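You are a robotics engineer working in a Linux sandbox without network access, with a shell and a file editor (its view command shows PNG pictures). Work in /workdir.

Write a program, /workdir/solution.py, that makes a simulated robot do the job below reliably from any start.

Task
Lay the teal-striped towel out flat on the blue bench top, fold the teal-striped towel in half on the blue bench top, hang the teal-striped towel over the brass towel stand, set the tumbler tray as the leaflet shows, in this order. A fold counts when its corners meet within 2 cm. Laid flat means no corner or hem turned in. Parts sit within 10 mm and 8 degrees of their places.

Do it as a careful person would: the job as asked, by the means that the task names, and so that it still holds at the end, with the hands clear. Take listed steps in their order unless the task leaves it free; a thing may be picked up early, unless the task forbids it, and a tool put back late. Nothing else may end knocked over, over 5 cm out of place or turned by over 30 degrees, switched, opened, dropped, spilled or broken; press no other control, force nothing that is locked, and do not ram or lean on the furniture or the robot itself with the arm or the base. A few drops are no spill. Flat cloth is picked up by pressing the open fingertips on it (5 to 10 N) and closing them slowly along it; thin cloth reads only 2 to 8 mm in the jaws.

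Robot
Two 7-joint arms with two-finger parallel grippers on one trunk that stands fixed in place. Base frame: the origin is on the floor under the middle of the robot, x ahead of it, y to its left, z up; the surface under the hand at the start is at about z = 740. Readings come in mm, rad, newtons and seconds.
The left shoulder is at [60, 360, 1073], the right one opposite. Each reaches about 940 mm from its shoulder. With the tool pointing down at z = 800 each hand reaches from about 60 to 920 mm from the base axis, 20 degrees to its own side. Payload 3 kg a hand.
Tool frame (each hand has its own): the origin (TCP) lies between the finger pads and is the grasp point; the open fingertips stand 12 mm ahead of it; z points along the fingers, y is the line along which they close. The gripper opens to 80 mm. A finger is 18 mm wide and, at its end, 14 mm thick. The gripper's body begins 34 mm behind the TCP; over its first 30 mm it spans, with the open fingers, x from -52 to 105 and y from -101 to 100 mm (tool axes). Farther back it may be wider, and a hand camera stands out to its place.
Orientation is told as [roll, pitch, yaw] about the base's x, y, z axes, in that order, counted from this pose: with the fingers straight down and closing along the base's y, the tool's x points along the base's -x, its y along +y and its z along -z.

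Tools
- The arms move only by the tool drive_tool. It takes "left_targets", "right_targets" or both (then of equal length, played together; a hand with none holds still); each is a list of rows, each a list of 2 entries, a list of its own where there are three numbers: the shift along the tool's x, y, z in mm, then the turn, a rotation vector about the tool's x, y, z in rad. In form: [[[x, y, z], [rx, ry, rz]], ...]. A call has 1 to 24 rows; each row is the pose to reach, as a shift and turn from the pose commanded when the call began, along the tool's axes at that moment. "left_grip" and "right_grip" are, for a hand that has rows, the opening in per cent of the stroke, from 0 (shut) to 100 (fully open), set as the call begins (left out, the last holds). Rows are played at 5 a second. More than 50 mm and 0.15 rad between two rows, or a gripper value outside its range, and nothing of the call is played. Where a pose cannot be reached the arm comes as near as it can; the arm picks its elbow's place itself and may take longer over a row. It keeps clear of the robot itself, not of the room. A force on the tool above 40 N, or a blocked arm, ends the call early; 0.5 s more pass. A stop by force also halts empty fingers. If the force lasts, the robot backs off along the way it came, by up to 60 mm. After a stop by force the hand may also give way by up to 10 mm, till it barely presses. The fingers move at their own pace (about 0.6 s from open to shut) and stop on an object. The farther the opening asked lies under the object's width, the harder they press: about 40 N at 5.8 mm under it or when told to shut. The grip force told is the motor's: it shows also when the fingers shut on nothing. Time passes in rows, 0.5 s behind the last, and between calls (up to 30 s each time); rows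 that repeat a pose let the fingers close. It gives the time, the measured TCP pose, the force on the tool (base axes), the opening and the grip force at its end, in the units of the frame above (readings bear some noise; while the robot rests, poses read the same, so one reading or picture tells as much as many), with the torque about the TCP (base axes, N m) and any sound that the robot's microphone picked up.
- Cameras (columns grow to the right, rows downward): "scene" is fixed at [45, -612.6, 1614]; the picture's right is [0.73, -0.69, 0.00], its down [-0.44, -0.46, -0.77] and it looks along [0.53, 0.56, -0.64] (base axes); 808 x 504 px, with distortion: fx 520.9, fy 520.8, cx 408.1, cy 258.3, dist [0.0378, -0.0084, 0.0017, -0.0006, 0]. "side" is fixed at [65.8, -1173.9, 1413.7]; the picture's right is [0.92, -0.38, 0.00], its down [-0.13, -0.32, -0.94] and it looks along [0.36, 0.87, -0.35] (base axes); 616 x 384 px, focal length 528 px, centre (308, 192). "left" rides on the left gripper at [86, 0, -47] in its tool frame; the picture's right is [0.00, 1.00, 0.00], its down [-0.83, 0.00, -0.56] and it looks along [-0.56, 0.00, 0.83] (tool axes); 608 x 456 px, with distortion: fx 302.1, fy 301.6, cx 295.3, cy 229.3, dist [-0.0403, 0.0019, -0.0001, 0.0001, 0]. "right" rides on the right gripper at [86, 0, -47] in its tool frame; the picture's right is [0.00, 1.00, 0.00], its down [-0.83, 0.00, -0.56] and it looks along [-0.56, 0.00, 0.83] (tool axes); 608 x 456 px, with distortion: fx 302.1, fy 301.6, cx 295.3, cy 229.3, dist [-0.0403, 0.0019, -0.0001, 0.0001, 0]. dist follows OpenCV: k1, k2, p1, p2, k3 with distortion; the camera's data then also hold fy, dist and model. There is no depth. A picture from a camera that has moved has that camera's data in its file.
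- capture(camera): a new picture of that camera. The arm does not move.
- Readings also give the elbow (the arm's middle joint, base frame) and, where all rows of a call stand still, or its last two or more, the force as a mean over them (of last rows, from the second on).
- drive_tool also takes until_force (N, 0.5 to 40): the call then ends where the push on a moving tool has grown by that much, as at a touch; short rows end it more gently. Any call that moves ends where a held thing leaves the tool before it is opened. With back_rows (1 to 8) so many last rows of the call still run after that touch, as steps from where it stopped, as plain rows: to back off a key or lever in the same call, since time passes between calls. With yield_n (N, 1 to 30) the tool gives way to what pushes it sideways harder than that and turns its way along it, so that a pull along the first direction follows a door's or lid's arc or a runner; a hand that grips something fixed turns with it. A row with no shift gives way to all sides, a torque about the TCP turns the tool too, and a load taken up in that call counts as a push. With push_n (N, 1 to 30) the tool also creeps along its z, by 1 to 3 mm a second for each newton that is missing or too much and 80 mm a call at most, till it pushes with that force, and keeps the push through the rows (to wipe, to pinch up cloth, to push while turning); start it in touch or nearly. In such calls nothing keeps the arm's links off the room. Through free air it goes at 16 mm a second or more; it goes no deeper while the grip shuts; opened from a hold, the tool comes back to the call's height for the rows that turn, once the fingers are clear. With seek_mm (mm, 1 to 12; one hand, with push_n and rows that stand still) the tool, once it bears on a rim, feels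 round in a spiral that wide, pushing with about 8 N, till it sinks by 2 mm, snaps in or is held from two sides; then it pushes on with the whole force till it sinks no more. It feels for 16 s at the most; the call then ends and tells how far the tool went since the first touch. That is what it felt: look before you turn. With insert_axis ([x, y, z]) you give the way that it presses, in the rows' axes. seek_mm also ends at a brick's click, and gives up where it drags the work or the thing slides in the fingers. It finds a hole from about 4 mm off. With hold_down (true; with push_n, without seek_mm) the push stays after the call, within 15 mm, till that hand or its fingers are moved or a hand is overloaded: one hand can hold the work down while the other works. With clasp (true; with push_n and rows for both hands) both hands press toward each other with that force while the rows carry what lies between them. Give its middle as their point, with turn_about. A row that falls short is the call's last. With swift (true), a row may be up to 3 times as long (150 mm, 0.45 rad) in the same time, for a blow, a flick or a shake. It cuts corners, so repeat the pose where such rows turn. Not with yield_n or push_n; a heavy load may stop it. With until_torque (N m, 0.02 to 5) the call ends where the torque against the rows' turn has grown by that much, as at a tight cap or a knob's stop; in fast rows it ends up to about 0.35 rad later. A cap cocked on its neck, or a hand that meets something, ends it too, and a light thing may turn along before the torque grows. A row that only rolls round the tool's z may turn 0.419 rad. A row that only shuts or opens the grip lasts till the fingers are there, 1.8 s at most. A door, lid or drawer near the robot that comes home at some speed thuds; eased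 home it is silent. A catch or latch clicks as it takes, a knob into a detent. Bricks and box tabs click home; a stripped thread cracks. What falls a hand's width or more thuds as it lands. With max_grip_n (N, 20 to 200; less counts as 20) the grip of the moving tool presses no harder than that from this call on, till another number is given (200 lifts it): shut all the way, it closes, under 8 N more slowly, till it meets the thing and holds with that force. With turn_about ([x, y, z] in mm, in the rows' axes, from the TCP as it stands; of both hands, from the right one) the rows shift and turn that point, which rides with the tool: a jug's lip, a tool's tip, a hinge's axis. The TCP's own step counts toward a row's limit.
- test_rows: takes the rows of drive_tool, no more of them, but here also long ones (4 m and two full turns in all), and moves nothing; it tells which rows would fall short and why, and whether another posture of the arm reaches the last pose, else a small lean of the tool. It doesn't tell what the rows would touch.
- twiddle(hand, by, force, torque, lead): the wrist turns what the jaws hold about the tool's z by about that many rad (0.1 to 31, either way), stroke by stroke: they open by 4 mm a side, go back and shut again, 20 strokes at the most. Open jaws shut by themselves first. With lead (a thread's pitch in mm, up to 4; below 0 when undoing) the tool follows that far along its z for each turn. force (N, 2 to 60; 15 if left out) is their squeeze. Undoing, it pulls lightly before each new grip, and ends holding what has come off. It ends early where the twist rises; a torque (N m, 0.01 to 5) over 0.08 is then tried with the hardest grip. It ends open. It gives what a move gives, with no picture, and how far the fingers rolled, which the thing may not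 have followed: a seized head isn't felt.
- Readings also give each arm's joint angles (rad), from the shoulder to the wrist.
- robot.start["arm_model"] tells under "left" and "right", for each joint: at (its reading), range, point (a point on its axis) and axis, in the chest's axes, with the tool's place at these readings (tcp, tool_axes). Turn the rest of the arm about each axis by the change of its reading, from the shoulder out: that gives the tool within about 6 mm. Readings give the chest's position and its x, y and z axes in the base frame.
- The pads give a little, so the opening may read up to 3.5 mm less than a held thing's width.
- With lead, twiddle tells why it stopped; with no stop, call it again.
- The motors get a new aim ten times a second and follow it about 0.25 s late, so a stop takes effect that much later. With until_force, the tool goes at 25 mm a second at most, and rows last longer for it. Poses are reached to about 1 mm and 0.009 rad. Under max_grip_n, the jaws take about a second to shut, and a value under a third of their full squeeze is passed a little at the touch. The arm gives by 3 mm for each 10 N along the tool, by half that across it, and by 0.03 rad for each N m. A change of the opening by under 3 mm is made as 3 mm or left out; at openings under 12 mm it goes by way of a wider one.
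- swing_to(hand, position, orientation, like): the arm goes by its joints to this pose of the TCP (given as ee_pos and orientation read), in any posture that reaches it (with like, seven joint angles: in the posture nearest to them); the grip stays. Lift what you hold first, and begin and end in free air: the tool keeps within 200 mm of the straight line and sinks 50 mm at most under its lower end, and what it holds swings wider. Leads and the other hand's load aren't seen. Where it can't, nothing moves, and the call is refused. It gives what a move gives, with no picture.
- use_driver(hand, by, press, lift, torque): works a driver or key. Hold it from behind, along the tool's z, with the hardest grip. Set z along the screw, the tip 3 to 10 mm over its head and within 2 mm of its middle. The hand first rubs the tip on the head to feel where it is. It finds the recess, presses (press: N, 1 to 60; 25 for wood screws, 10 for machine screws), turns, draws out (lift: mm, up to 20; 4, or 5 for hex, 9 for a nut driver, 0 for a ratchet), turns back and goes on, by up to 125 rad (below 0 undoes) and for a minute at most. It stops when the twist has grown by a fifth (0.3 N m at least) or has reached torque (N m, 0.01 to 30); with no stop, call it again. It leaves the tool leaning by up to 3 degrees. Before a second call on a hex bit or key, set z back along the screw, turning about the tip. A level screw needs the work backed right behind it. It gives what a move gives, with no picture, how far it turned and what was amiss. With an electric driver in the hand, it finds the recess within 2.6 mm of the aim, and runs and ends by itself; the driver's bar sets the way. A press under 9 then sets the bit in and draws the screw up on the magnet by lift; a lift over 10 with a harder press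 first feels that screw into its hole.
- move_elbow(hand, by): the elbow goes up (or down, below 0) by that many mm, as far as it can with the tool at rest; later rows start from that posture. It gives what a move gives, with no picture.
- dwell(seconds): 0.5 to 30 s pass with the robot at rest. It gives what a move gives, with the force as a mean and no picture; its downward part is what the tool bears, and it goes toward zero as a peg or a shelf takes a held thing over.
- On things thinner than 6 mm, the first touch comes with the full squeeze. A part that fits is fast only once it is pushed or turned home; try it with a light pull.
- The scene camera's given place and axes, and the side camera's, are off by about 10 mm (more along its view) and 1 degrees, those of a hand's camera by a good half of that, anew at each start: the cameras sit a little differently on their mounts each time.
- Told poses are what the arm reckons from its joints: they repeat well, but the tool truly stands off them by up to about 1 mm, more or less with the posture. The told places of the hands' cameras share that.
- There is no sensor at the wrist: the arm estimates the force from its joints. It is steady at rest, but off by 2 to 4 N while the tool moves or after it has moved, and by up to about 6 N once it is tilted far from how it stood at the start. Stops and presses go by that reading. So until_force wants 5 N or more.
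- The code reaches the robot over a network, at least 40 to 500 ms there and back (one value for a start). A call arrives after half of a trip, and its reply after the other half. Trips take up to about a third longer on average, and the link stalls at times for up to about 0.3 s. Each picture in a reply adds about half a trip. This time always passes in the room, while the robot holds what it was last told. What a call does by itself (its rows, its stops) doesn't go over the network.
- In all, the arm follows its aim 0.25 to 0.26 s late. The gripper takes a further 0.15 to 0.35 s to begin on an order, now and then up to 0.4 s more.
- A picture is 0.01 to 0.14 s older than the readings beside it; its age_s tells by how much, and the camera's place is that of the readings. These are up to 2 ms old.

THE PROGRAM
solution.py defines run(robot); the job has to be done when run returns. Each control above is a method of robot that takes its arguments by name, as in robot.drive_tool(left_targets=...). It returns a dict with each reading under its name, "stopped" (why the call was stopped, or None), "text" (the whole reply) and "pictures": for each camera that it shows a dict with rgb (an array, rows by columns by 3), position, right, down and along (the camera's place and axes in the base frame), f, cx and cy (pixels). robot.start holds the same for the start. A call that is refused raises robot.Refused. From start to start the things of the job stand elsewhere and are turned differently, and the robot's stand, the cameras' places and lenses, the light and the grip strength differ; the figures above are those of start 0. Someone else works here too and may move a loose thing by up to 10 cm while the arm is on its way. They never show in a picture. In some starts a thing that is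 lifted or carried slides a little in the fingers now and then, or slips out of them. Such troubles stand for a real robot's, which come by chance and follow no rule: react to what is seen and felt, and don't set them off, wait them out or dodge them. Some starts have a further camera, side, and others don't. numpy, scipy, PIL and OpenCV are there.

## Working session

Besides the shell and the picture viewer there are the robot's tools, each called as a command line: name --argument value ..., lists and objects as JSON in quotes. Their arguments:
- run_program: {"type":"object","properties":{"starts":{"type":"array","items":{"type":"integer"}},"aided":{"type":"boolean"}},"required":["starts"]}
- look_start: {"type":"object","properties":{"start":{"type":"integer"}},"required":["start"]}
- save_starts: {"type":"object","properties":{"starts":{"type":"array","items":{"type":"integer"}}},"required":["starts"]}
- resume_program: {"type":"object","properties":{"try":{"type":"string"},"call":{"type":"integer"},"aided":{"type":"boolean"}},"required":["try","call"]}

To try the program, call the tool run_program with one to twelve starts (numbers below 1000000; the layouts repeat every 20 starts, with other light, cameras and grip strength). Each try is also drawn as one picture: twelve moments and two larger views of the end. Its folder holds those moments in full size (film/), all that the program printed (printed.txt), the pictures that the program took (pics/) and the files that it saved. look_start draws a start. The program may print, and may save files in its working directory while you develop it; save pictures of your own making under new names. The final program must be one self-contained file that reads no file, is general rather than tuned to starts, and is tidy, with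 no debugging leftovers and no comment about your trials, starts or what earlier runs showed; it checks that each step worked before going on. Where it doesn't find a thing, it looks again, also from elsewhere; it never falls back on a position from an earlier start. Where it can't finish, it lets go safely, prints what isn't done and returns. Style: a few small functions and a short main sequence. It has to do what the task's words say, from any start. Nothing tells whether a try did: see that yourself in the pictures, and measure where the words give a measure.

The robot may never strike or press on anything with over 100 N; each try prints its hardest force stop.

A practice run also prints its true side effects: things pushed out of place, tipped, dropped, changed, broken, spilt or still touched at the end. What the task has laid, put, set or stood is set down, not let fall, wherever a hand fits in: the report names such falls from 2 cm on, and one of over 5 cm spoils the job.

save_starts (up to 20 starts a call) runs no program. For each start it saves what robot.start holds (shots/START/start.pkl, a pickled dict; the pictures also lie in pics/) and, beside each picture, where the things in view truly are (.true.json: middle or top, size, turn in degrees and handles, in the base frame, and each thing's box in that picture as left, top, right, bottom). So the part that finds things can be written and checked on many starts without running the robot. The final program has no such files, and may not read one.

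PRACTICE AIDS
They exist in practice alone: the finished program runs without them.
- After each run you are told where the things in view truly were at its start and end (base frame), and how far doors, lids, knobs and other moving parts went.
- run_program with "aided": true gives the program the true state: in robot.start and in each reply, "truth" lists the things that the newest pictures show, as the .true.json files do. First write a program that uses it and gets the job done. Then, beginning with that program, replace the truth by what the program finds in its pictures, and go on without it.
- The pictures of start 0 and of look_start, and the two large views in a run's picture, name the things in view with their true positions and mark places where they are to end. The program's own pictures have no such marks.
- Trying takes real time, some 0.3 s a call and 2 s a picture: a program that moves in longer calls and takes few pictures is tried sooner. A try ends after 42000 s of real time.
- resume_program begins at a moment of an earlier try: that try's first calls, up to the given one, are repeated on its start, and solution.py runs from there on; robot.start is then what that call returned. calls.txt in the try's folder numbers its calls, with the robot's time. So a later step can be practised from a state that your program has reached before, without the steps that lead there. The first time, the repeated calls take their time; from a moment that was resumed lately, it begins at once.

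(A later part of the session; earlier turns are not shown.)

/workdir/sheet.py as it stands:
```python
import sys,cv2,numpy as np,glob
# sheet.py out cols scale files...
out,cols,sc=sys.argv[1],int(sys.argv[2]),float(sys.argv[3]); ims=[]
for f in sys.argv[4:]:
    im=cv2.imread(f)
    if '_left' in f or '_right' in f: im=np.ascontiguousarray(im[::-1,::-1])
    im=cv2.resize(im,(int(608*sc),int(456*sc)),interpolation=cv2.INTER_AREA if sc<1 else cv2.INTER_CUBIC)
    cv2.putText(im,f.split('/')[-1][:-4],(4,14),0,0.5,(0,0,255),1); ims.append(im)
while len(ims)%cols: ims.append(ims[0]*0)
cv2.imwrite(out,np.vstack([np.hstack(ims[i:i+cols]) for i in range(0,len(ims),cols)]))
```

run_program --starts '[3,0,9,10]' --aided true

```text
start 3: the program ran to its end; ended at 98 s after 246 calls; force stops 0; side effects: none; picture: runs/019_start3/film.png
truly, at the start (base frame, mm): teal-striped towel middle [614.0, 87.0, 760.0], its own corners [[484.0, 23.0, 743.0], [598.0, 62.0, 743.0], [721.0, 75.0, 762.0], [536.0, 245.0, 744.0]], 33% lying open; blue bench top top [815.0, 20.0, 740.0], turned -90.0 degrees; tumbler tray middle [548.0, -314.0, 744.0], turned 85.0 degrees; round mat middle [838.0, -199.0, 784.0], turned -18.0 degrees; tooth glass middle [678.0, -288.0, 783.0], turned -87.0 degrees; round mat middle [824.0, -241.0, 784.0], turned -18.0 degrees; tooth glass middle [719.0, -385.0, 783.0], turned -122.0 degrees
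truly, at the end (base frame, mm): teal-striped towel middle [614.0, 87.0, 760.0], its own corners [[484.0, 23.0, 743.0], [598.0, 62.0, 743.0], [721.0, 75.0, 762.0], [536.0, 245.0, 744.0]], 33% lying open; blue bench top top [815.0, 20.0, 740.0], turned -90.0 degrees; tumbler tray middle [548.0, -314.0, 744.0], turned 85.0 degrees; round mat middle [838.0, -199.0, 784.0], turned -18.0 degrees; tooth glass middle [678.0, -288.0, 783.0], turned -87.0 degrees; round mat middle [824.0, -241.0, 784.0], turned -18.0 degrees; tooth glass middle [719.0, -385.0, 783.0], turned -122.0 degrees
[ 11.0] survey  L [ 535.3  187.4 1096.8   -0.2    2.   -59.9] 80.2 R [ 535.4 -347.6 1096.2    0.     2.1   60.2] 80.2 cpu 4.0
[ 11.0] CHECKPOINT survey
[ 20.8] overview  L [ 652.8   83.8 1125.1    0.1   27.9   -2.3] 80.2 R [ 420.3 -377.7 1120.     0.1    0.    32.6] 80.2 cpu 0.0
    locate teal [646.   81.1 -90. ] -> [ 550.8  225.5 -103.6] 0.89
    locate teal [646.   81.1  90. ] -> [510.2  28.8  53.6] 0.78
[ 20.8] SETBACK there is no room to lay the towel out
Traceback (most recent call last):
  File "solution.py", line 908, in g
    r = f(cell, *a, **k)
  File "solution.py", line 711, in plan_flat
    return choose(places[np.argsort(-merit)][:400], room,
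  File "solution.py", line 503, in choose
    raise Setback("there is no room to " + what)
<run_path>.Setback: there is no room to lay the towel out
[ 20.8] TRUTH [[484.0, 23.0, 743.0], [598.0, 62.0, 743.0], [721.0, 75.0, 762.0], [536.0, 245.0, 744.0]] 0.33 800.0
[ 20.8] TRUTH [[484.0, 23.0, 743.0], [598.0, 62.0, 743.0], [721.0, 75.0, 762.0], [536.0, 245.0, 744.0]] 0.33 800.0
[ 20.8] TRUTH [[484.0, 23.0, 743.0], [598.0, 62.0, 743.0], [721.0, 75.0, 762.0], [536.0, 245.0, 744.0]] 0.33 800.0

start 0: the program ran to its end; ended at 164 s after 105 calls; force stops 0; side effects: none; picture: runs/019_start0/film.png
truly, at the start (base frame, mm): 
truly, at the end (base frame, mm): 
.5  -0.2  -0.2 -90. ] 69.9 R [ 420.2 -378.5 1119.6    0.2   -0.2   32.5] 44.1 cpu 0.0
[101.5] overview  L [ 468.5   25.4 1056.9   -0.1   29.2   -0.2] 80.0 R [ 419.9 -378.6 1119.8    0.1   -0.2   32.5] 44.1 cpu 0.0
    locate teal [329.  -37.7  86.8] -> [332.4 -40.2  89.5] 0.91
    locate teal [573.3 -30.9  86.8] -> [576.3 -39.9  83.6] 0.82
[101.5] plan_hem [ 0.  0. 30.] L [ 468.5   25.4 1056.9   -0.1   29.2   -0.2] 80.0 R [ 419.9 -378.6 1119.8    0.1   -0.2   32.5] 44.1 cpu 0.0
hem Match(place=array([332.4, -40.2,  89.5]), score=np.float64(0.9061065302599112)) Match(place=array([576.3, -39.9,  83.6]), score=np.float64(0.8241129372878442)) [np.float64(0.0), np.float64(0.0)] 30.0
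    locate teal [332.4 -40.2  89.5] -> [329.4 -40.2  89.8] 1.00
[118.0] pinch right  L [ 516.6  220.3 1069.9    0.     0.1 -150. ] 80.0 R [329.1 -39.1 756.    0.3   0.1  -0.3] 4.1 cpu 0.1
    locate teal [576.3 -39.9  83.6] -> [577.3 -47.5  86. ] 0.98
[128.6] pinch left  L [ 574.3  -48.4  758.1   -0.2   29.9 -184.1] 4.1 R [328.5 -40.  792.2  24.8   0.   -0.3] 4.1 cpu 0.1
[128.6] plan_fold [293.  135.1   0. ] L [ 574.3  -48.4  758.1   -0.2   29.9 -184.1] 4.1 R [328.5 -40.  792.2  24.8   0.   -0.3] 4.1 cpu 0.0
fold at [293.  135.1   0. ]
[137.0] carry False L [ 248.1  260.4 1229.5    0.1   -0.1  -89.9] 3.8 R [ 247.7   11.1 1234.8   -0.1    0.    90.2] 4.1 cpu 0.0
[145.8] carry False L [406.5 261.8 860.   -0.1   0.  -90.1] 3.8 R [407.4   8.3 860.1  -0.1   0.   90.1] 4.1 cpu 0.0
    locate teal [313.  265.1   0. ] -> [325.  278.2  -1.4] 1.00
    locate teal [313.    5.1   0. ] -> [316.   20.6  -2.2] 0.98
hem corners [Match(place=array([325. , 278.2,  -1.4]), score=np.float64(0.9998380711583257)), Match(place=array([316. ,  20.6,  -2.2]), score=np.float64(0.9765827920633978))]
[149.4] carry False L [345.1 276.8 774.4   0.    0.1 -91.8] 3.8 R [335.8  20.7 774.5   0.    0.   88. ] 4.1 cpu 0.0
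[156.3] release  L [323.2 276.7 864.   -0.4   0.  -91.7] 43.8 R [313.6  22.2 864.4   0.    0.   88. ] 44.1 cpu 0.0
[163.4] overview  L [ 418.3  147.  1036.5    0.    28.7   -0.2] 79.8 R [ 419.2 -378.9 1119.3    0.     0.1   32.4] 44.1 cpu 0.1
    locate teal [325.  279.3  -2. ] -> [320.4 282.4  -8.7] 0.87
    locate teal [316.   19.5  -2. ] -> [305.   24.3  -5.1] 0.89
hem corners [Match(place=array([320.4, 282.4,  -8.7]), score=np.float64(0.8748370909260024)), Match(place=array([305. ,  24.3,  -5.1]), score=np.float64(0.8935907625822612))]
fold error [[ -5.   4.]
 [-11.   4.]]
[163.4] CHECKPOINT fold

start 9: the program ran to its end; ended at 80 s after 56 calls; force stops 0; side effects: none; picture: runs/019_start9/film.png
truly, at the start (base frame, mm): 
truly, at the end (base frame, mm): 
    0.     2.2   60.3] 79.9 cpu 4.1
[  8.7] CHECKPOINT survey
[ 18.3] overview  L [ 407.6  129.9 1126.3    0.    29.1    0.3] 79.9 R [ 420.4 -377.6 1119.7    0.2    0.    32.4] 79.9 cpu 0.1
    locate teal [396.  130.1 -90. ] -> [ 339.4  194.1 -101. ] 0.62
    locate teal [396.  130.1  90. ] -> [372.3 -19.2  88.4] 0.83
[ 18.3] plan_flat [396.  160.1 -10. ] L [ 407.6  129.9 1126.3    0.    29.1    0.3] 79.9 R [ 420.4 -377.6 1119.7    0.2    0.    32.4] 79.9 cpu 1.1
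    locate teal [ 339.4  194.1 -101. ] -> [342.7 190.2 -73.2] 0.62
    locate teal [342.7 190.2 -73.2] -> [ 374.8  199.8 -100.9] 0.50
[ 40.8] pinch left  L [ 375.5  200.5  756.5    0.2    0.2 -100.9] 8.5 R [ 420.7 -377.4 1120.8    0.2    0.    32.4] 79.9 cpu 0.1
    locate teal [372.3 -19.2  88.4] -> [370.9 -17.8  86.1] 0.80
    locate teal [370.9 -17.8  86.1] -> [370.7 -17.3  86. ] 0.84
[ 54.9] pinch right  L [339.  309.9 828.    0.1   0.  -90.1] 4.4 R [371.3 -16.2 756.3  -0.3  -0.5  86.3] 4.4 cpu 0.1
[ 58.9] carry False L [ 529.7  334.9 1120.2   -0.2   -0.1  -99.9] 4.4 R [ 461.5  -48.6 1116.4    0.6    0.3   80. ] 4.4 cpu 0.0
[ 60.9] carry False L [ 532.7  360.6 1119.3    0.     0.2  -99.8] 4.4 R [ 456.1  -75.1 1120.7   -0.1    0.    79.8] 4.4 cpu 0.0
[ 63.5] carry False L [ 625.9  341.4 1031.     0.1   44.8 -100.3] 4.4 R [ 550.   -88.7 1030.2   -0.3    0.1   79.9] 4.4 cpu 0.0
[ 68.5] carry False L [332.  393.6 771.4   0.   44.9 -99.8] 4.4 R [256.3 -38.9 771.9  -0.2   0.   80. ] 4.4 cpu 0.0
[ 72.3] release  L [ 300.2  335.6  834.9    0.    45.  -100. ] 44.4 R [234.2 -34.3 862.6   0.2   0.1  80.1] 44.4 cpu 0.0
[ 79.2] overview  L [ 406.7  160.2 1126.6    0.1   29.     0.3] 79.9 R [ 419.7 -377.8 1119.8    0.     0.    32.4] 44.4 cpu 0.1
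    locate teal [ 306.2  399.3 -100. ] -> [338.7 426.3 -99. ] 0.82
    locate teal [229.8 -34.   80. ] -> [237.4 -20.7  82.5] 0.67
    locate teal [ 562.2  354.1 -100. ] -> [493.3 416.2 -87.5] 0.89
    locate teal [485.8 -79.2  80. ] -> [486.6 -22.   88.2] 0.83
flat [np.float64(0.82), np.float64(0.67), np.float64(0.89), np.float64(0.83)] [53. 18. 53. 13.] [389. 200.  -7.]
[ 79.2] SETBACK the towel does not lie flat
Traceback (most recent call last):
  File "solution.py", line 927, in run
    place = lay_flat(cell); dump(cell, 'flat', place=place)
  File "solution.py", line 761, in lay_flat
    place = find_flat(cell, place)
  File "solution.py", line 746, in find_flat
    raise Setback("the towel does not lie flat")
<run_path>.Setback: the towel does not lie flat

start 10: the program ran to its end; ended at 72 s after 48 calls; force stops 0; side effects: none; picture: runs/019_start10/film.png
truly, at the start (base frame, mm): 
truly, at the end (base frame, mm): 
[ 11.8] survey  L [ 534.2  187.8 1096.2    0.1    2.6  -60.1] 79.9 R [ 535.7 -347.  1096.8    0.1    2.    60.2] 79.9 cpu 3.2
[ 11.8] CHECKPOINT survey
[ 20.8] overview  L [ 407.2  -68.3 1126.8   -0.3   29.    -0.4] 79.9 R [ 419.8 -378.  1120.1   -0.2   -0.1   32.4] 79.9 cpu 0.0
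    locate teal [396.  -68.4 -90. ] -> [303.   43.6 -75.7] 0.58
    locate teal [396.  -68.4  90. ] -> [ 349.4 -153.2   81.2] 0.54
[ 20.8] plan_flat [396.  -63.4   0. ] L [ 407.2  -68.3 1126.8   -0.3   29.    -0.4] 79.9 R [ 419.8 -378.  1120.1   -0.2   -0.1   32.4] 79.9 cpu 0.1
    locate teal [303.   43.6 -75.7] -> [304.4  41.4 -77.7] 0.81
[ 31.6] pinch left  L [304.   40.1 756.2   0.2  -0.1 -77.3] 4.1 R [ 419.6 -377.8 1120.1   -0.2   -0.1   32.4] 79.9 cpu 0.1
    locate teal [ 349.4 -153.2   81.2] -> [ 348.9 -152.3   82.5] 0.63
    locate teal [ 348.9 -152.3   82.5] -> [ 347.5 -151.8   81.3] 0.75
[ 45.0] pinch right  L [303.  111.9 827.6  -0.4   0.1 -89.9] 3.7 R [ 349.5 -151.4  756.3   -0.3   -0.2   81.4] 4.8 cpu 0.1
[ 49.7] carry False L [ 495.7  131.3 1120.7    0.1    0.   -90.1] 3.7 R [ 498.2 -258.1 1116.2    0.3    0.3   89.9] 4.8 cpu 0.0
[ 52.1] carry False L [ 494.7  154.7 1120.7    0.3   -0.3  -90.2] 4.1 R [ 495.1 -281.7 1119.9    0.    -0.2   89.9] 4.8 cpu 0.0
[ 54.8] carry False L [ 591.2  152.9 1029.7   -0.3   25.1  -90.4] 3.7 R [ 591.1 -279.4 1030.8    0.    -0.2   90. ] 4.8 cpu 0.0
[ 62.8] carry False L [294.8 153.2 771.9   0.3  25.3 -89.7] 3.7 R [ 293.1 -281.5  771.8    0.3   -0.2   90.1] 4.8 cpu 0.0
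[ 69.5] release  L [271.  114.  853.9  -0.1  25.5 -89.9] 43.9 R [ 271.4 -280.3  861.3    0.1    0.1   90. ] 43.5 cpu 0.0
[ 70.8] SETBACK an arm did not reach its pose
Traceback (most recent call last):
  File "solution.py", line 488, in park
    self.travel(hand, hand_pose([420, 1.05 * SHOULDER[hand][1]], BENCH + 380, MID_YAW[hand] / 2))
    ~~~~~~~~~~~^^^^^^^^^^^^^^^^^^^^^^^^^^^^^^^^^^^^^^^^^^^^^^^^^^^^^^^^^^^^^^^^^^^^^^^^^^^^^^^^^^
  File "solution.py", line 485, in travel
    self.move({hand: self.route(hand, goal)}, opening)
    ~~~~~~~~~^^^^^^^^^^^^^^^^^^^^^^^^^^^^^^^^^^^^^^^^^
  File "solution.py", line 467, in move
    raise Setback("an arm did not reach its pose")
<run_path>.Setback: an arm did not reach its pose
```

```bash
cd /workdir; head -c 3800 runs/019_start0/printed.txt; ls runs/019_start0/pics/*.png | wc -l;  python3 sheet.py tmp/b.png 6 0.5 $(ls runs/019_start0/pics/*.png | tail -n +9 | head -42)
```

```text
[ 10.1] survey  L [ 534.6  186.4 1097.1   -0.1    2.   -60.2] 80.0 R [ 535.5 -347.3 1097.2    0.1    2.5   60.1] 80.0 cpu 4.5
[ 10.1] CHECKPOINT survey
[ 20.1] overview  L [ 459.    80.3 1125.5    0.1   28.7    0.1] 80.0 R [ 419.5 -377.8 1120.2   -0.1   -0.4   32.6] 80.0 cpu 0.0
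    locate teal [448.   80.1 -90. ] -> [432.  219.  -96.2] 0.81
    locate teal [448.   80.1  90. ] -> [403.6  26.1  59.6] 0.83
[ 20.1] plan_flat [438.  115.1   0. ] L [ 459.    80.3 1125.5    0.1   28.7    0.1] 80.0 R [ 419.5 -377.8 1120.2   -0.1   -0.4   32.6] 80.0 cpu 0.6
    locate teal [432.  219.  -96.2] -> [432.3 217.6 -92.9] 0.90
[ 31.9] pinch left  L [433.9 216.6 755.7   0.3   0.2 -92.6] 3.2 R [ 419.7 -378.2 1119.9    0.    -0.4   32.6] 80.0 cpu 0.1
    locate teal [403.6  26.1  59.6] -> [403.1  25.3  59.7] 0.84
    locate teal [403.1  25.3  59.7] -> [403.5  25.7  61.3] 0.88
[ 46.1] pinch right  L [430.7 260.8 826.5  -0.3  -0.2 -90.1] 2.9 R [404.3  25.8 756.1  -0.4  -0.1  61.2] 4.1 cpu 0.1
[ 50.9] carry False L [ 537.5  309.9 1120.3    0.1    0.1  -90.1] 2.9 R [ 539.2  -78.  1116.5    0.4    0.2   89.9] 4.1 cpu 0.0
[ 53.2] carry False L [ 538.6  336.3 1120.5    0.     0.1  -89.7] 2.9 R [ 537.4 -106.6 1119.9    0.    -0.2   90.3] 4.1 cpu 0.0
[ 56.1] carry False L [ 632.6  333.1 1029.6   -0.1   44.8  -90. ] 2.9 R [ 633.2 -104.4 1029.5    0.1    0.2   90. ] 4.1 cpu 0.0
[ 61.5] carry False L [335.1 336.7 772.    0.   44.8 -90. ] 2.9 R [ 336.  -103.   772.6   -0.2    0.    89.8] 4.1 cpu 0.0
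[ 65.5] release  L [313.1 271.5 835.3   0.1  44.9 -90.1] 43.8 R [ 313.4 -104.4  861.3    0.3    0.2   90.3] 44.1 cpu 0.0
[ 72.0] overview  L [ 450.7  115.6 1126.     0.1   28.9    0.6] 80.0 R [ 420.1 -379.  1119.8    0.1   -0.2   32.5] 44.1 cpu 0.0
    locate teal [308.  335.1 -90. ] -> [315.8 326.1 -85.8] 0.79
    locate teal [ 308.  -104.9   90. ] -> [ 324.9 -103.9   90.6] 0.91
    locate teal [568.  335.1 -90. ] -> [562.3 343.1 -90. ] 0.90
    locate teal [ 568.  -104.9   90. ] -> [563.7 -92.9 101.4] 0.76
flat [np.float64(0.79), np.float64(0.91), np.float64(0.9), np.float64(0.76)] [12. 11.  8. 13.] [442. 118.   1.]
[ 81.7] slide  L [449.9 237.5 852.5   0.2   0.1 -89.9] 69.9 R [ 420.2 -378.5 1119.6    0.2   -0.2   32.5] 44.1 cpu 0.0
[ 85.7] overview  L [ 464.3  138.1 1125.6    0.    29.1    0.2] 80.0 R [ 420.1 -378.6 1119.7    0.1   -0.2   32.5] 44.1 cpu 0.0
    locate teal [319.1 356.5 -89.3] -> [324.6 342.4 -85.8] 0.78
    locate teal [324.3 -83.4  90.7] -> [328.8 -87.8  87. ] 0.81
    locate teal [579.  359.7 -89.3] -> [573.5 357.2 -88.5] 0.90
    locate teal [584.3 -80.3  90.7] -> [572.9 -81.6  85. ] 0.83
flat [np.float64(0.78), np.float64(0.81), np.float64(0.9), np.float64(0.83)] [11.  8.  7. 10.] [450. 133.   0.]
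[ 85.7] CHECKPOINT flat
    locate teal [320.9 -88.   90.2] -> [329.  -87.7  86.8] 0.83
    locate teal [580.9 -86.9  90.2] -> [573.3 -80.9  86.8] 0.82
[ 85.7] plan_hem [ 0. 40. 30.] L [ 464.3  138.1 1125.6    0.    29.1    0.2] 80.0 R [ 420.1 -378.6 1119.7    0.1   -0.2   32.5] 44.1 cpu 0.1
hem Match(place=array([329. , -87.7,  86.8]), score=np.float64(0.8311709876616299)) Match(place=array([573.3, -80.9,  86.8]), score=np.float64(0.8151618578340297)) [np.float64(0.0), np.float64(40.0)] 30.0
[ 97.6] slide  L [457.7  95.8 851.5  -0.2  -0.2 -90. ] 69.9 R [ 420.2 -378.5 1119.6    0.2   -0.2   32.5] 44.1 cpu 0.0
[101.5] overview  L [ 468.5   25.4 1056.9   -0.1   29.2   -0.2] 80.0 R [ 419.9 -378.6 1119.8    0.1   -0.2   32.5] 44.1 cpu 0.0
    locate teal [329.  -37.7  86.8] -> [332.4 -40.2  89.5] 0.91
    locate teal [573.3 -30.9  86.8] -> [576.3 -39.9  83.6] 0.82
[101.5] plan_hem [ 0.  0. 30.] L [ 468.5   25.4 1056.9   -0.1   29.2   -0.2] 80.0 R [ 419.9 -378.6 1119.8    0.1   -0.2   32.5] 44.1 cpu 0.0
hem Match(place=array([332.4, -40.2,  89.5]), score41
```

View /workdir/tmp/b.png

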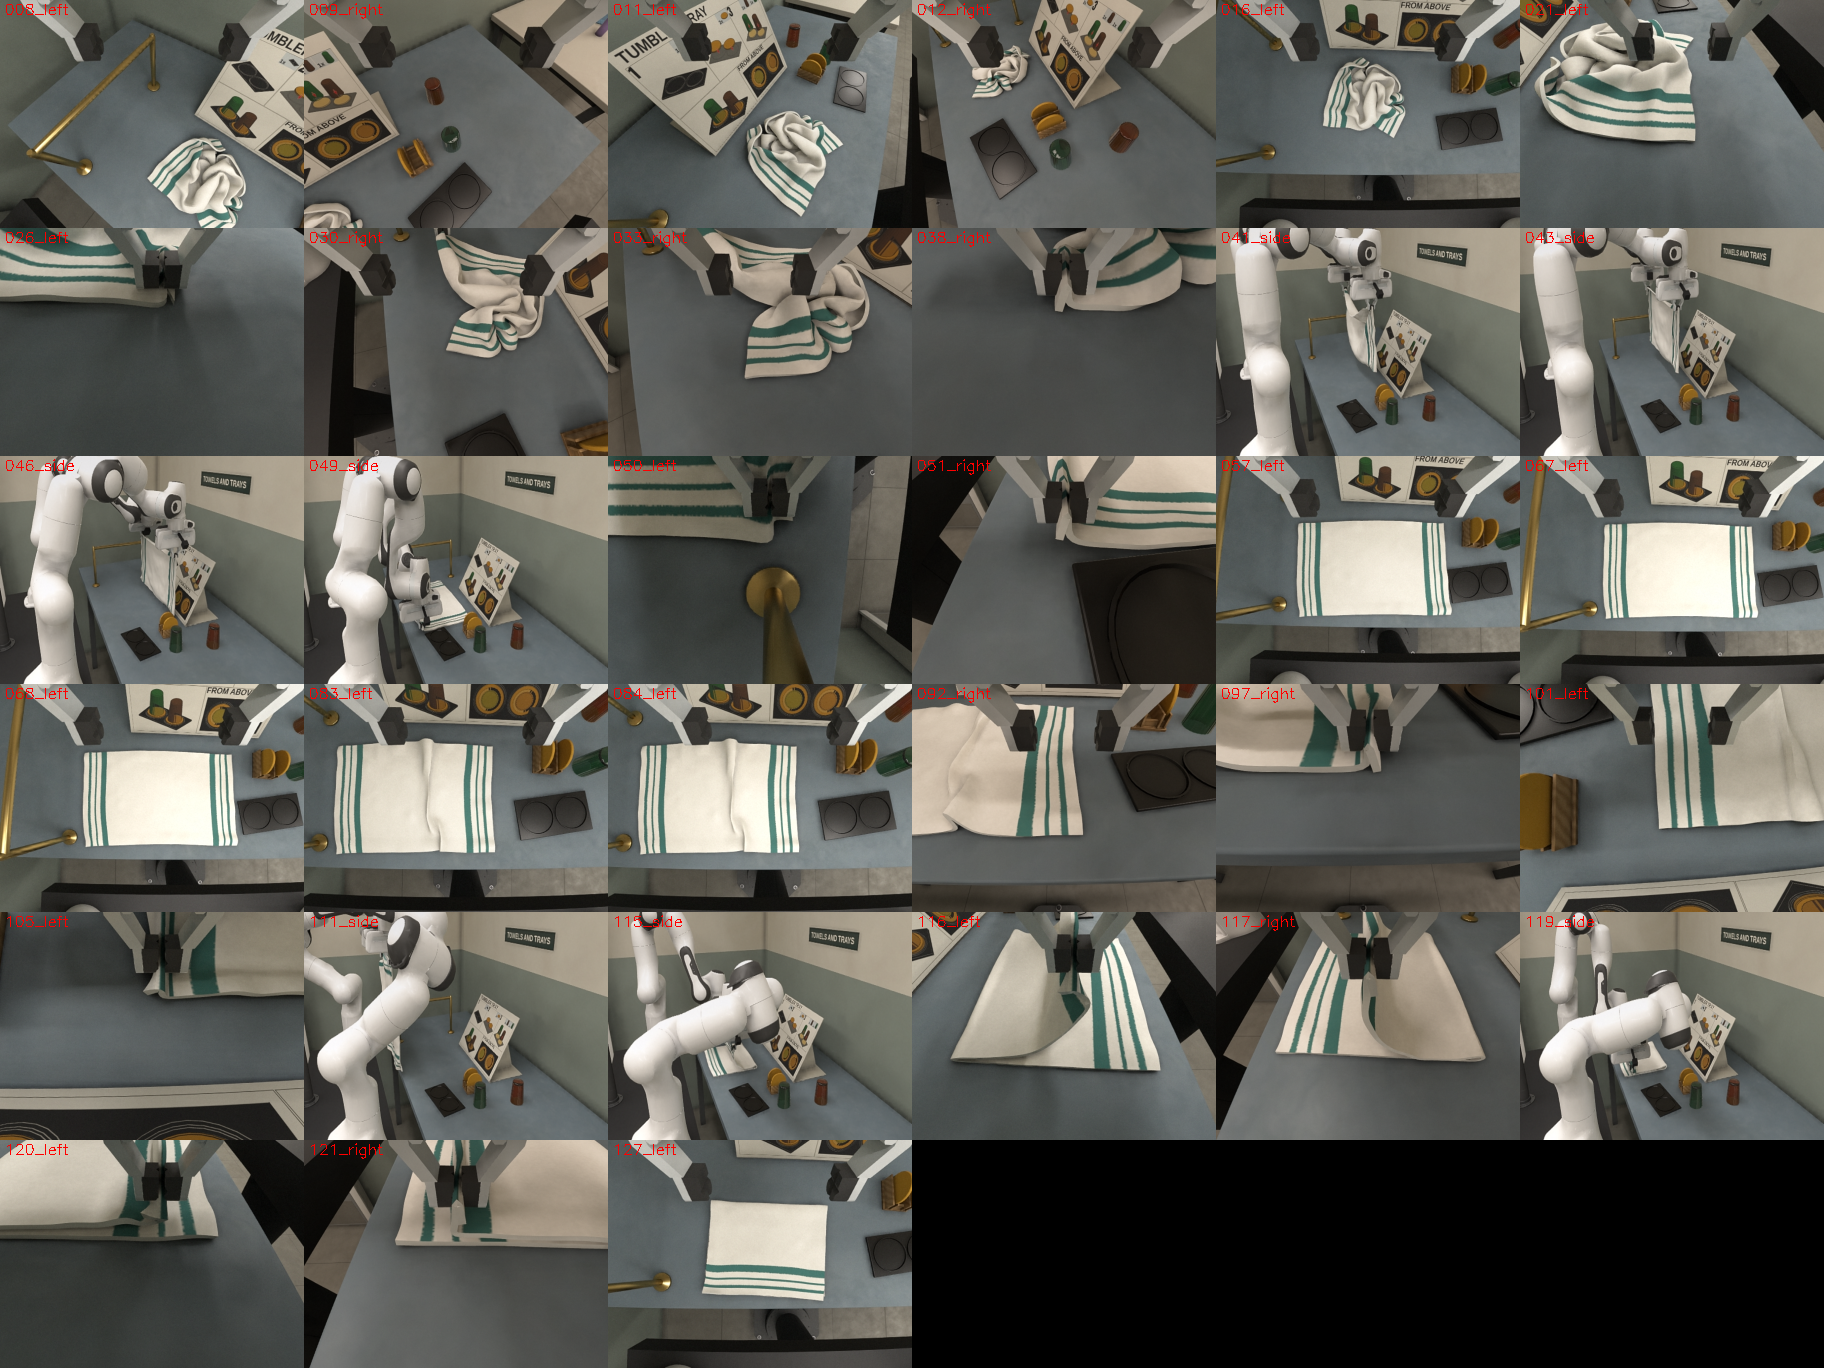

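```bash
cd /workdir; python3 sheet.py tmp/b.png 5 0.6 $(ls runs/019_start9/pics/*.png | tail -n +13 | head -17) $(ls runs/019_start10/pics/*.png | tail -n 8); cat runs/019_start10/calls.txt | tail -8
```

```text
41 63.6 s capture
42 64.0 s capture
43 66.0 s drive_tool
44 69.5 s drive_tool
45 70.8 s drive_tool
46 71.0 s capture
47 71.5 s capture
48 71.9 s capture
```

View /workdir/tmp/b.png

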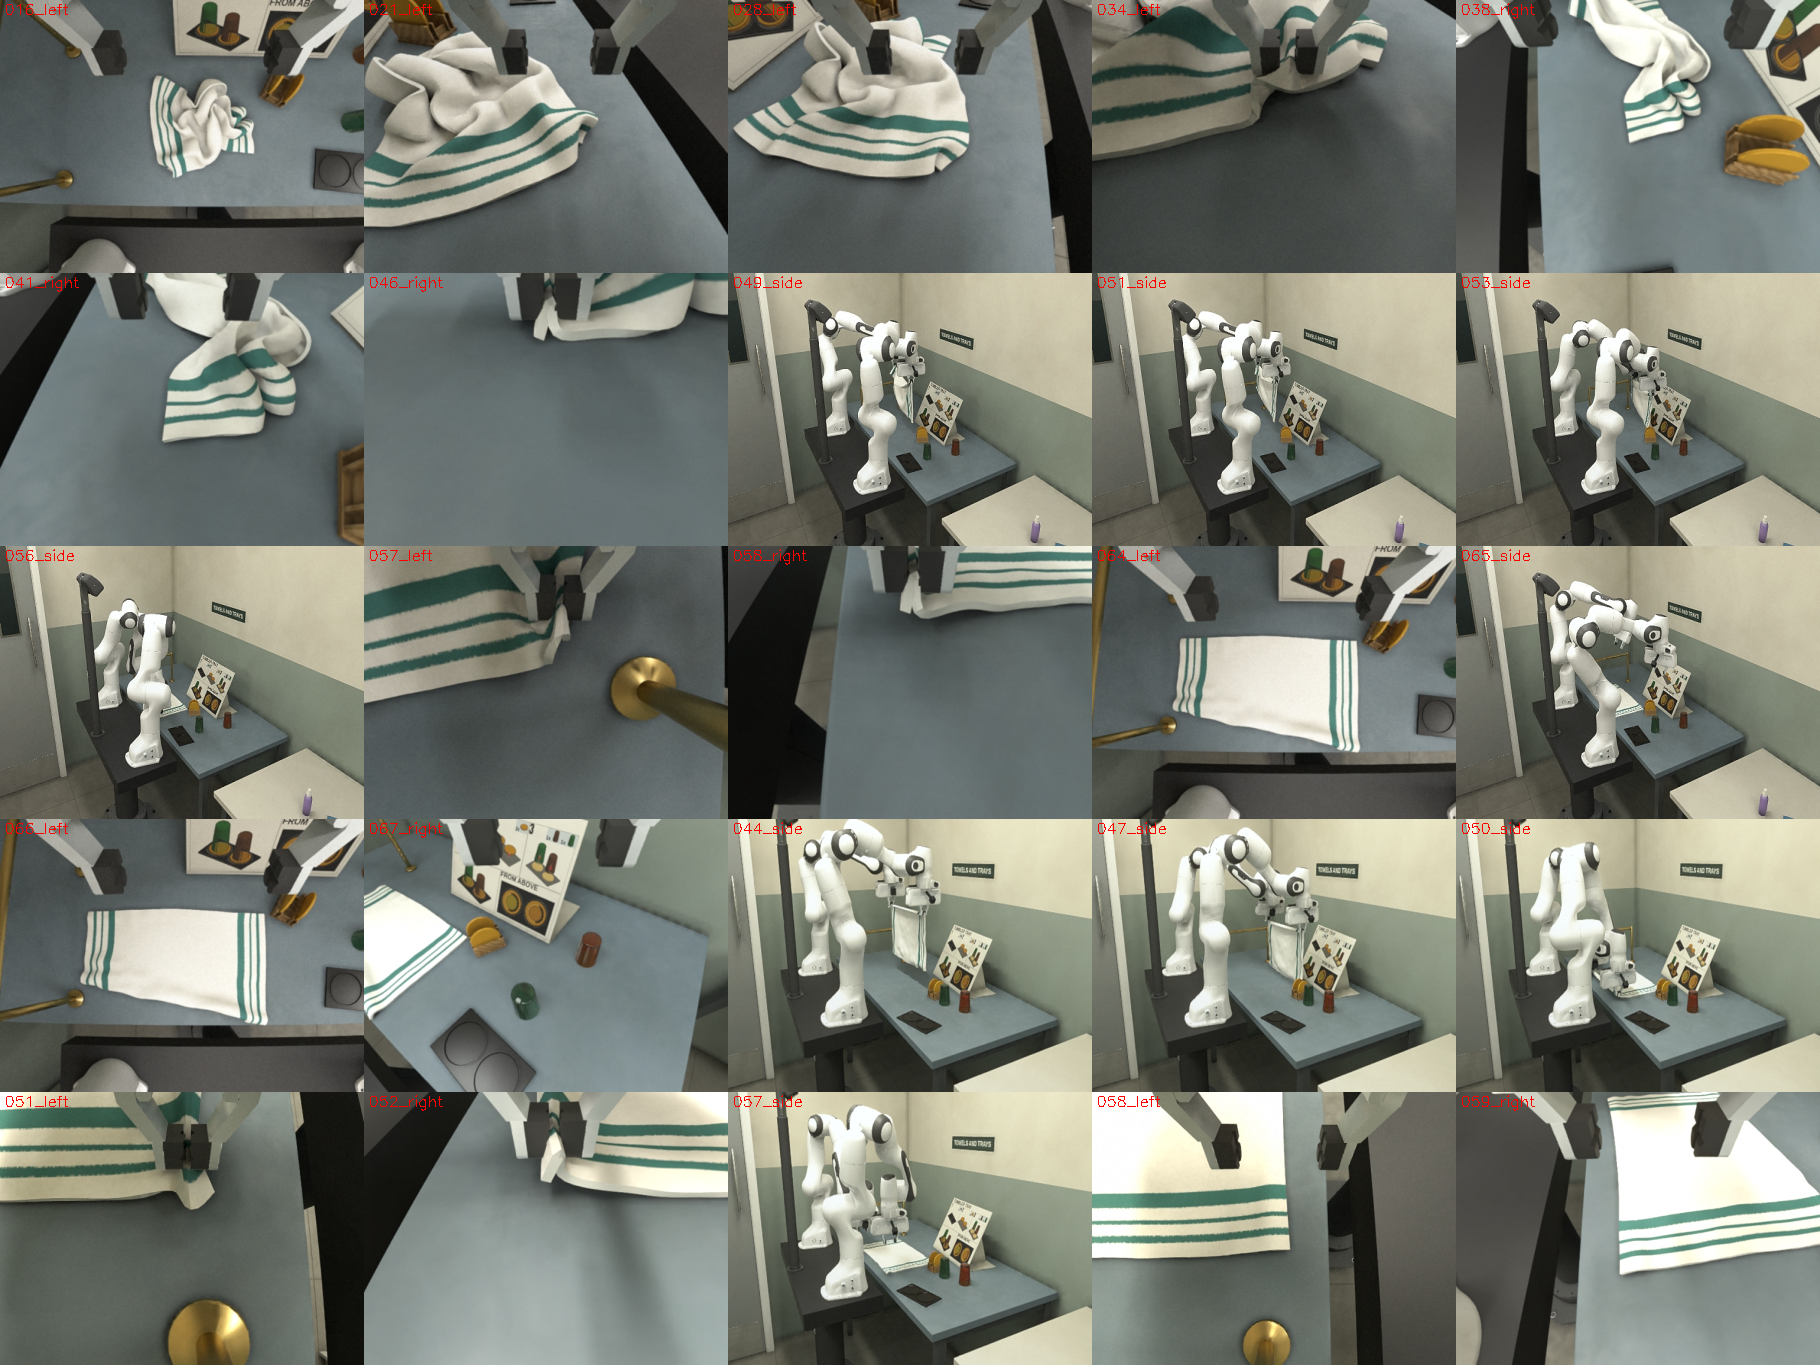

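```bash
cd /workdir; for s in 3 0 9 10; do echo $s $(stat -c '%y' runs/019_start$s/pics/000_left.png runs/019_start$s/film.png runs/019_start$s/printed.txt | cut -c12-19); done; ls -la --time-style=full-iso runs/019_start0/pics/*.png | awk '{print $7,$9}' | sed -n '1p;10p;20p;30p;40p'
```

```text
3 00:00:00 00:00:00 04:14:14
0 00:00:00 00:00:00 04:19:24
9 00:00:00 00:00:00 04:15:06
10 00:00:00 00:00:00 04:14:29
00:00:00.000000000 runs/019_start0/pics/000_left.png
00:00:00.000000000 runs/019_start0/pics/009_right.png
00:00:00.000000000 runs/019_start0/pics/043_side.png
00:00:00.000000000 runs/019_start0/pics/092_right.png
00:00:00.000000000 runs/019_start0/pics/121_right.png
```

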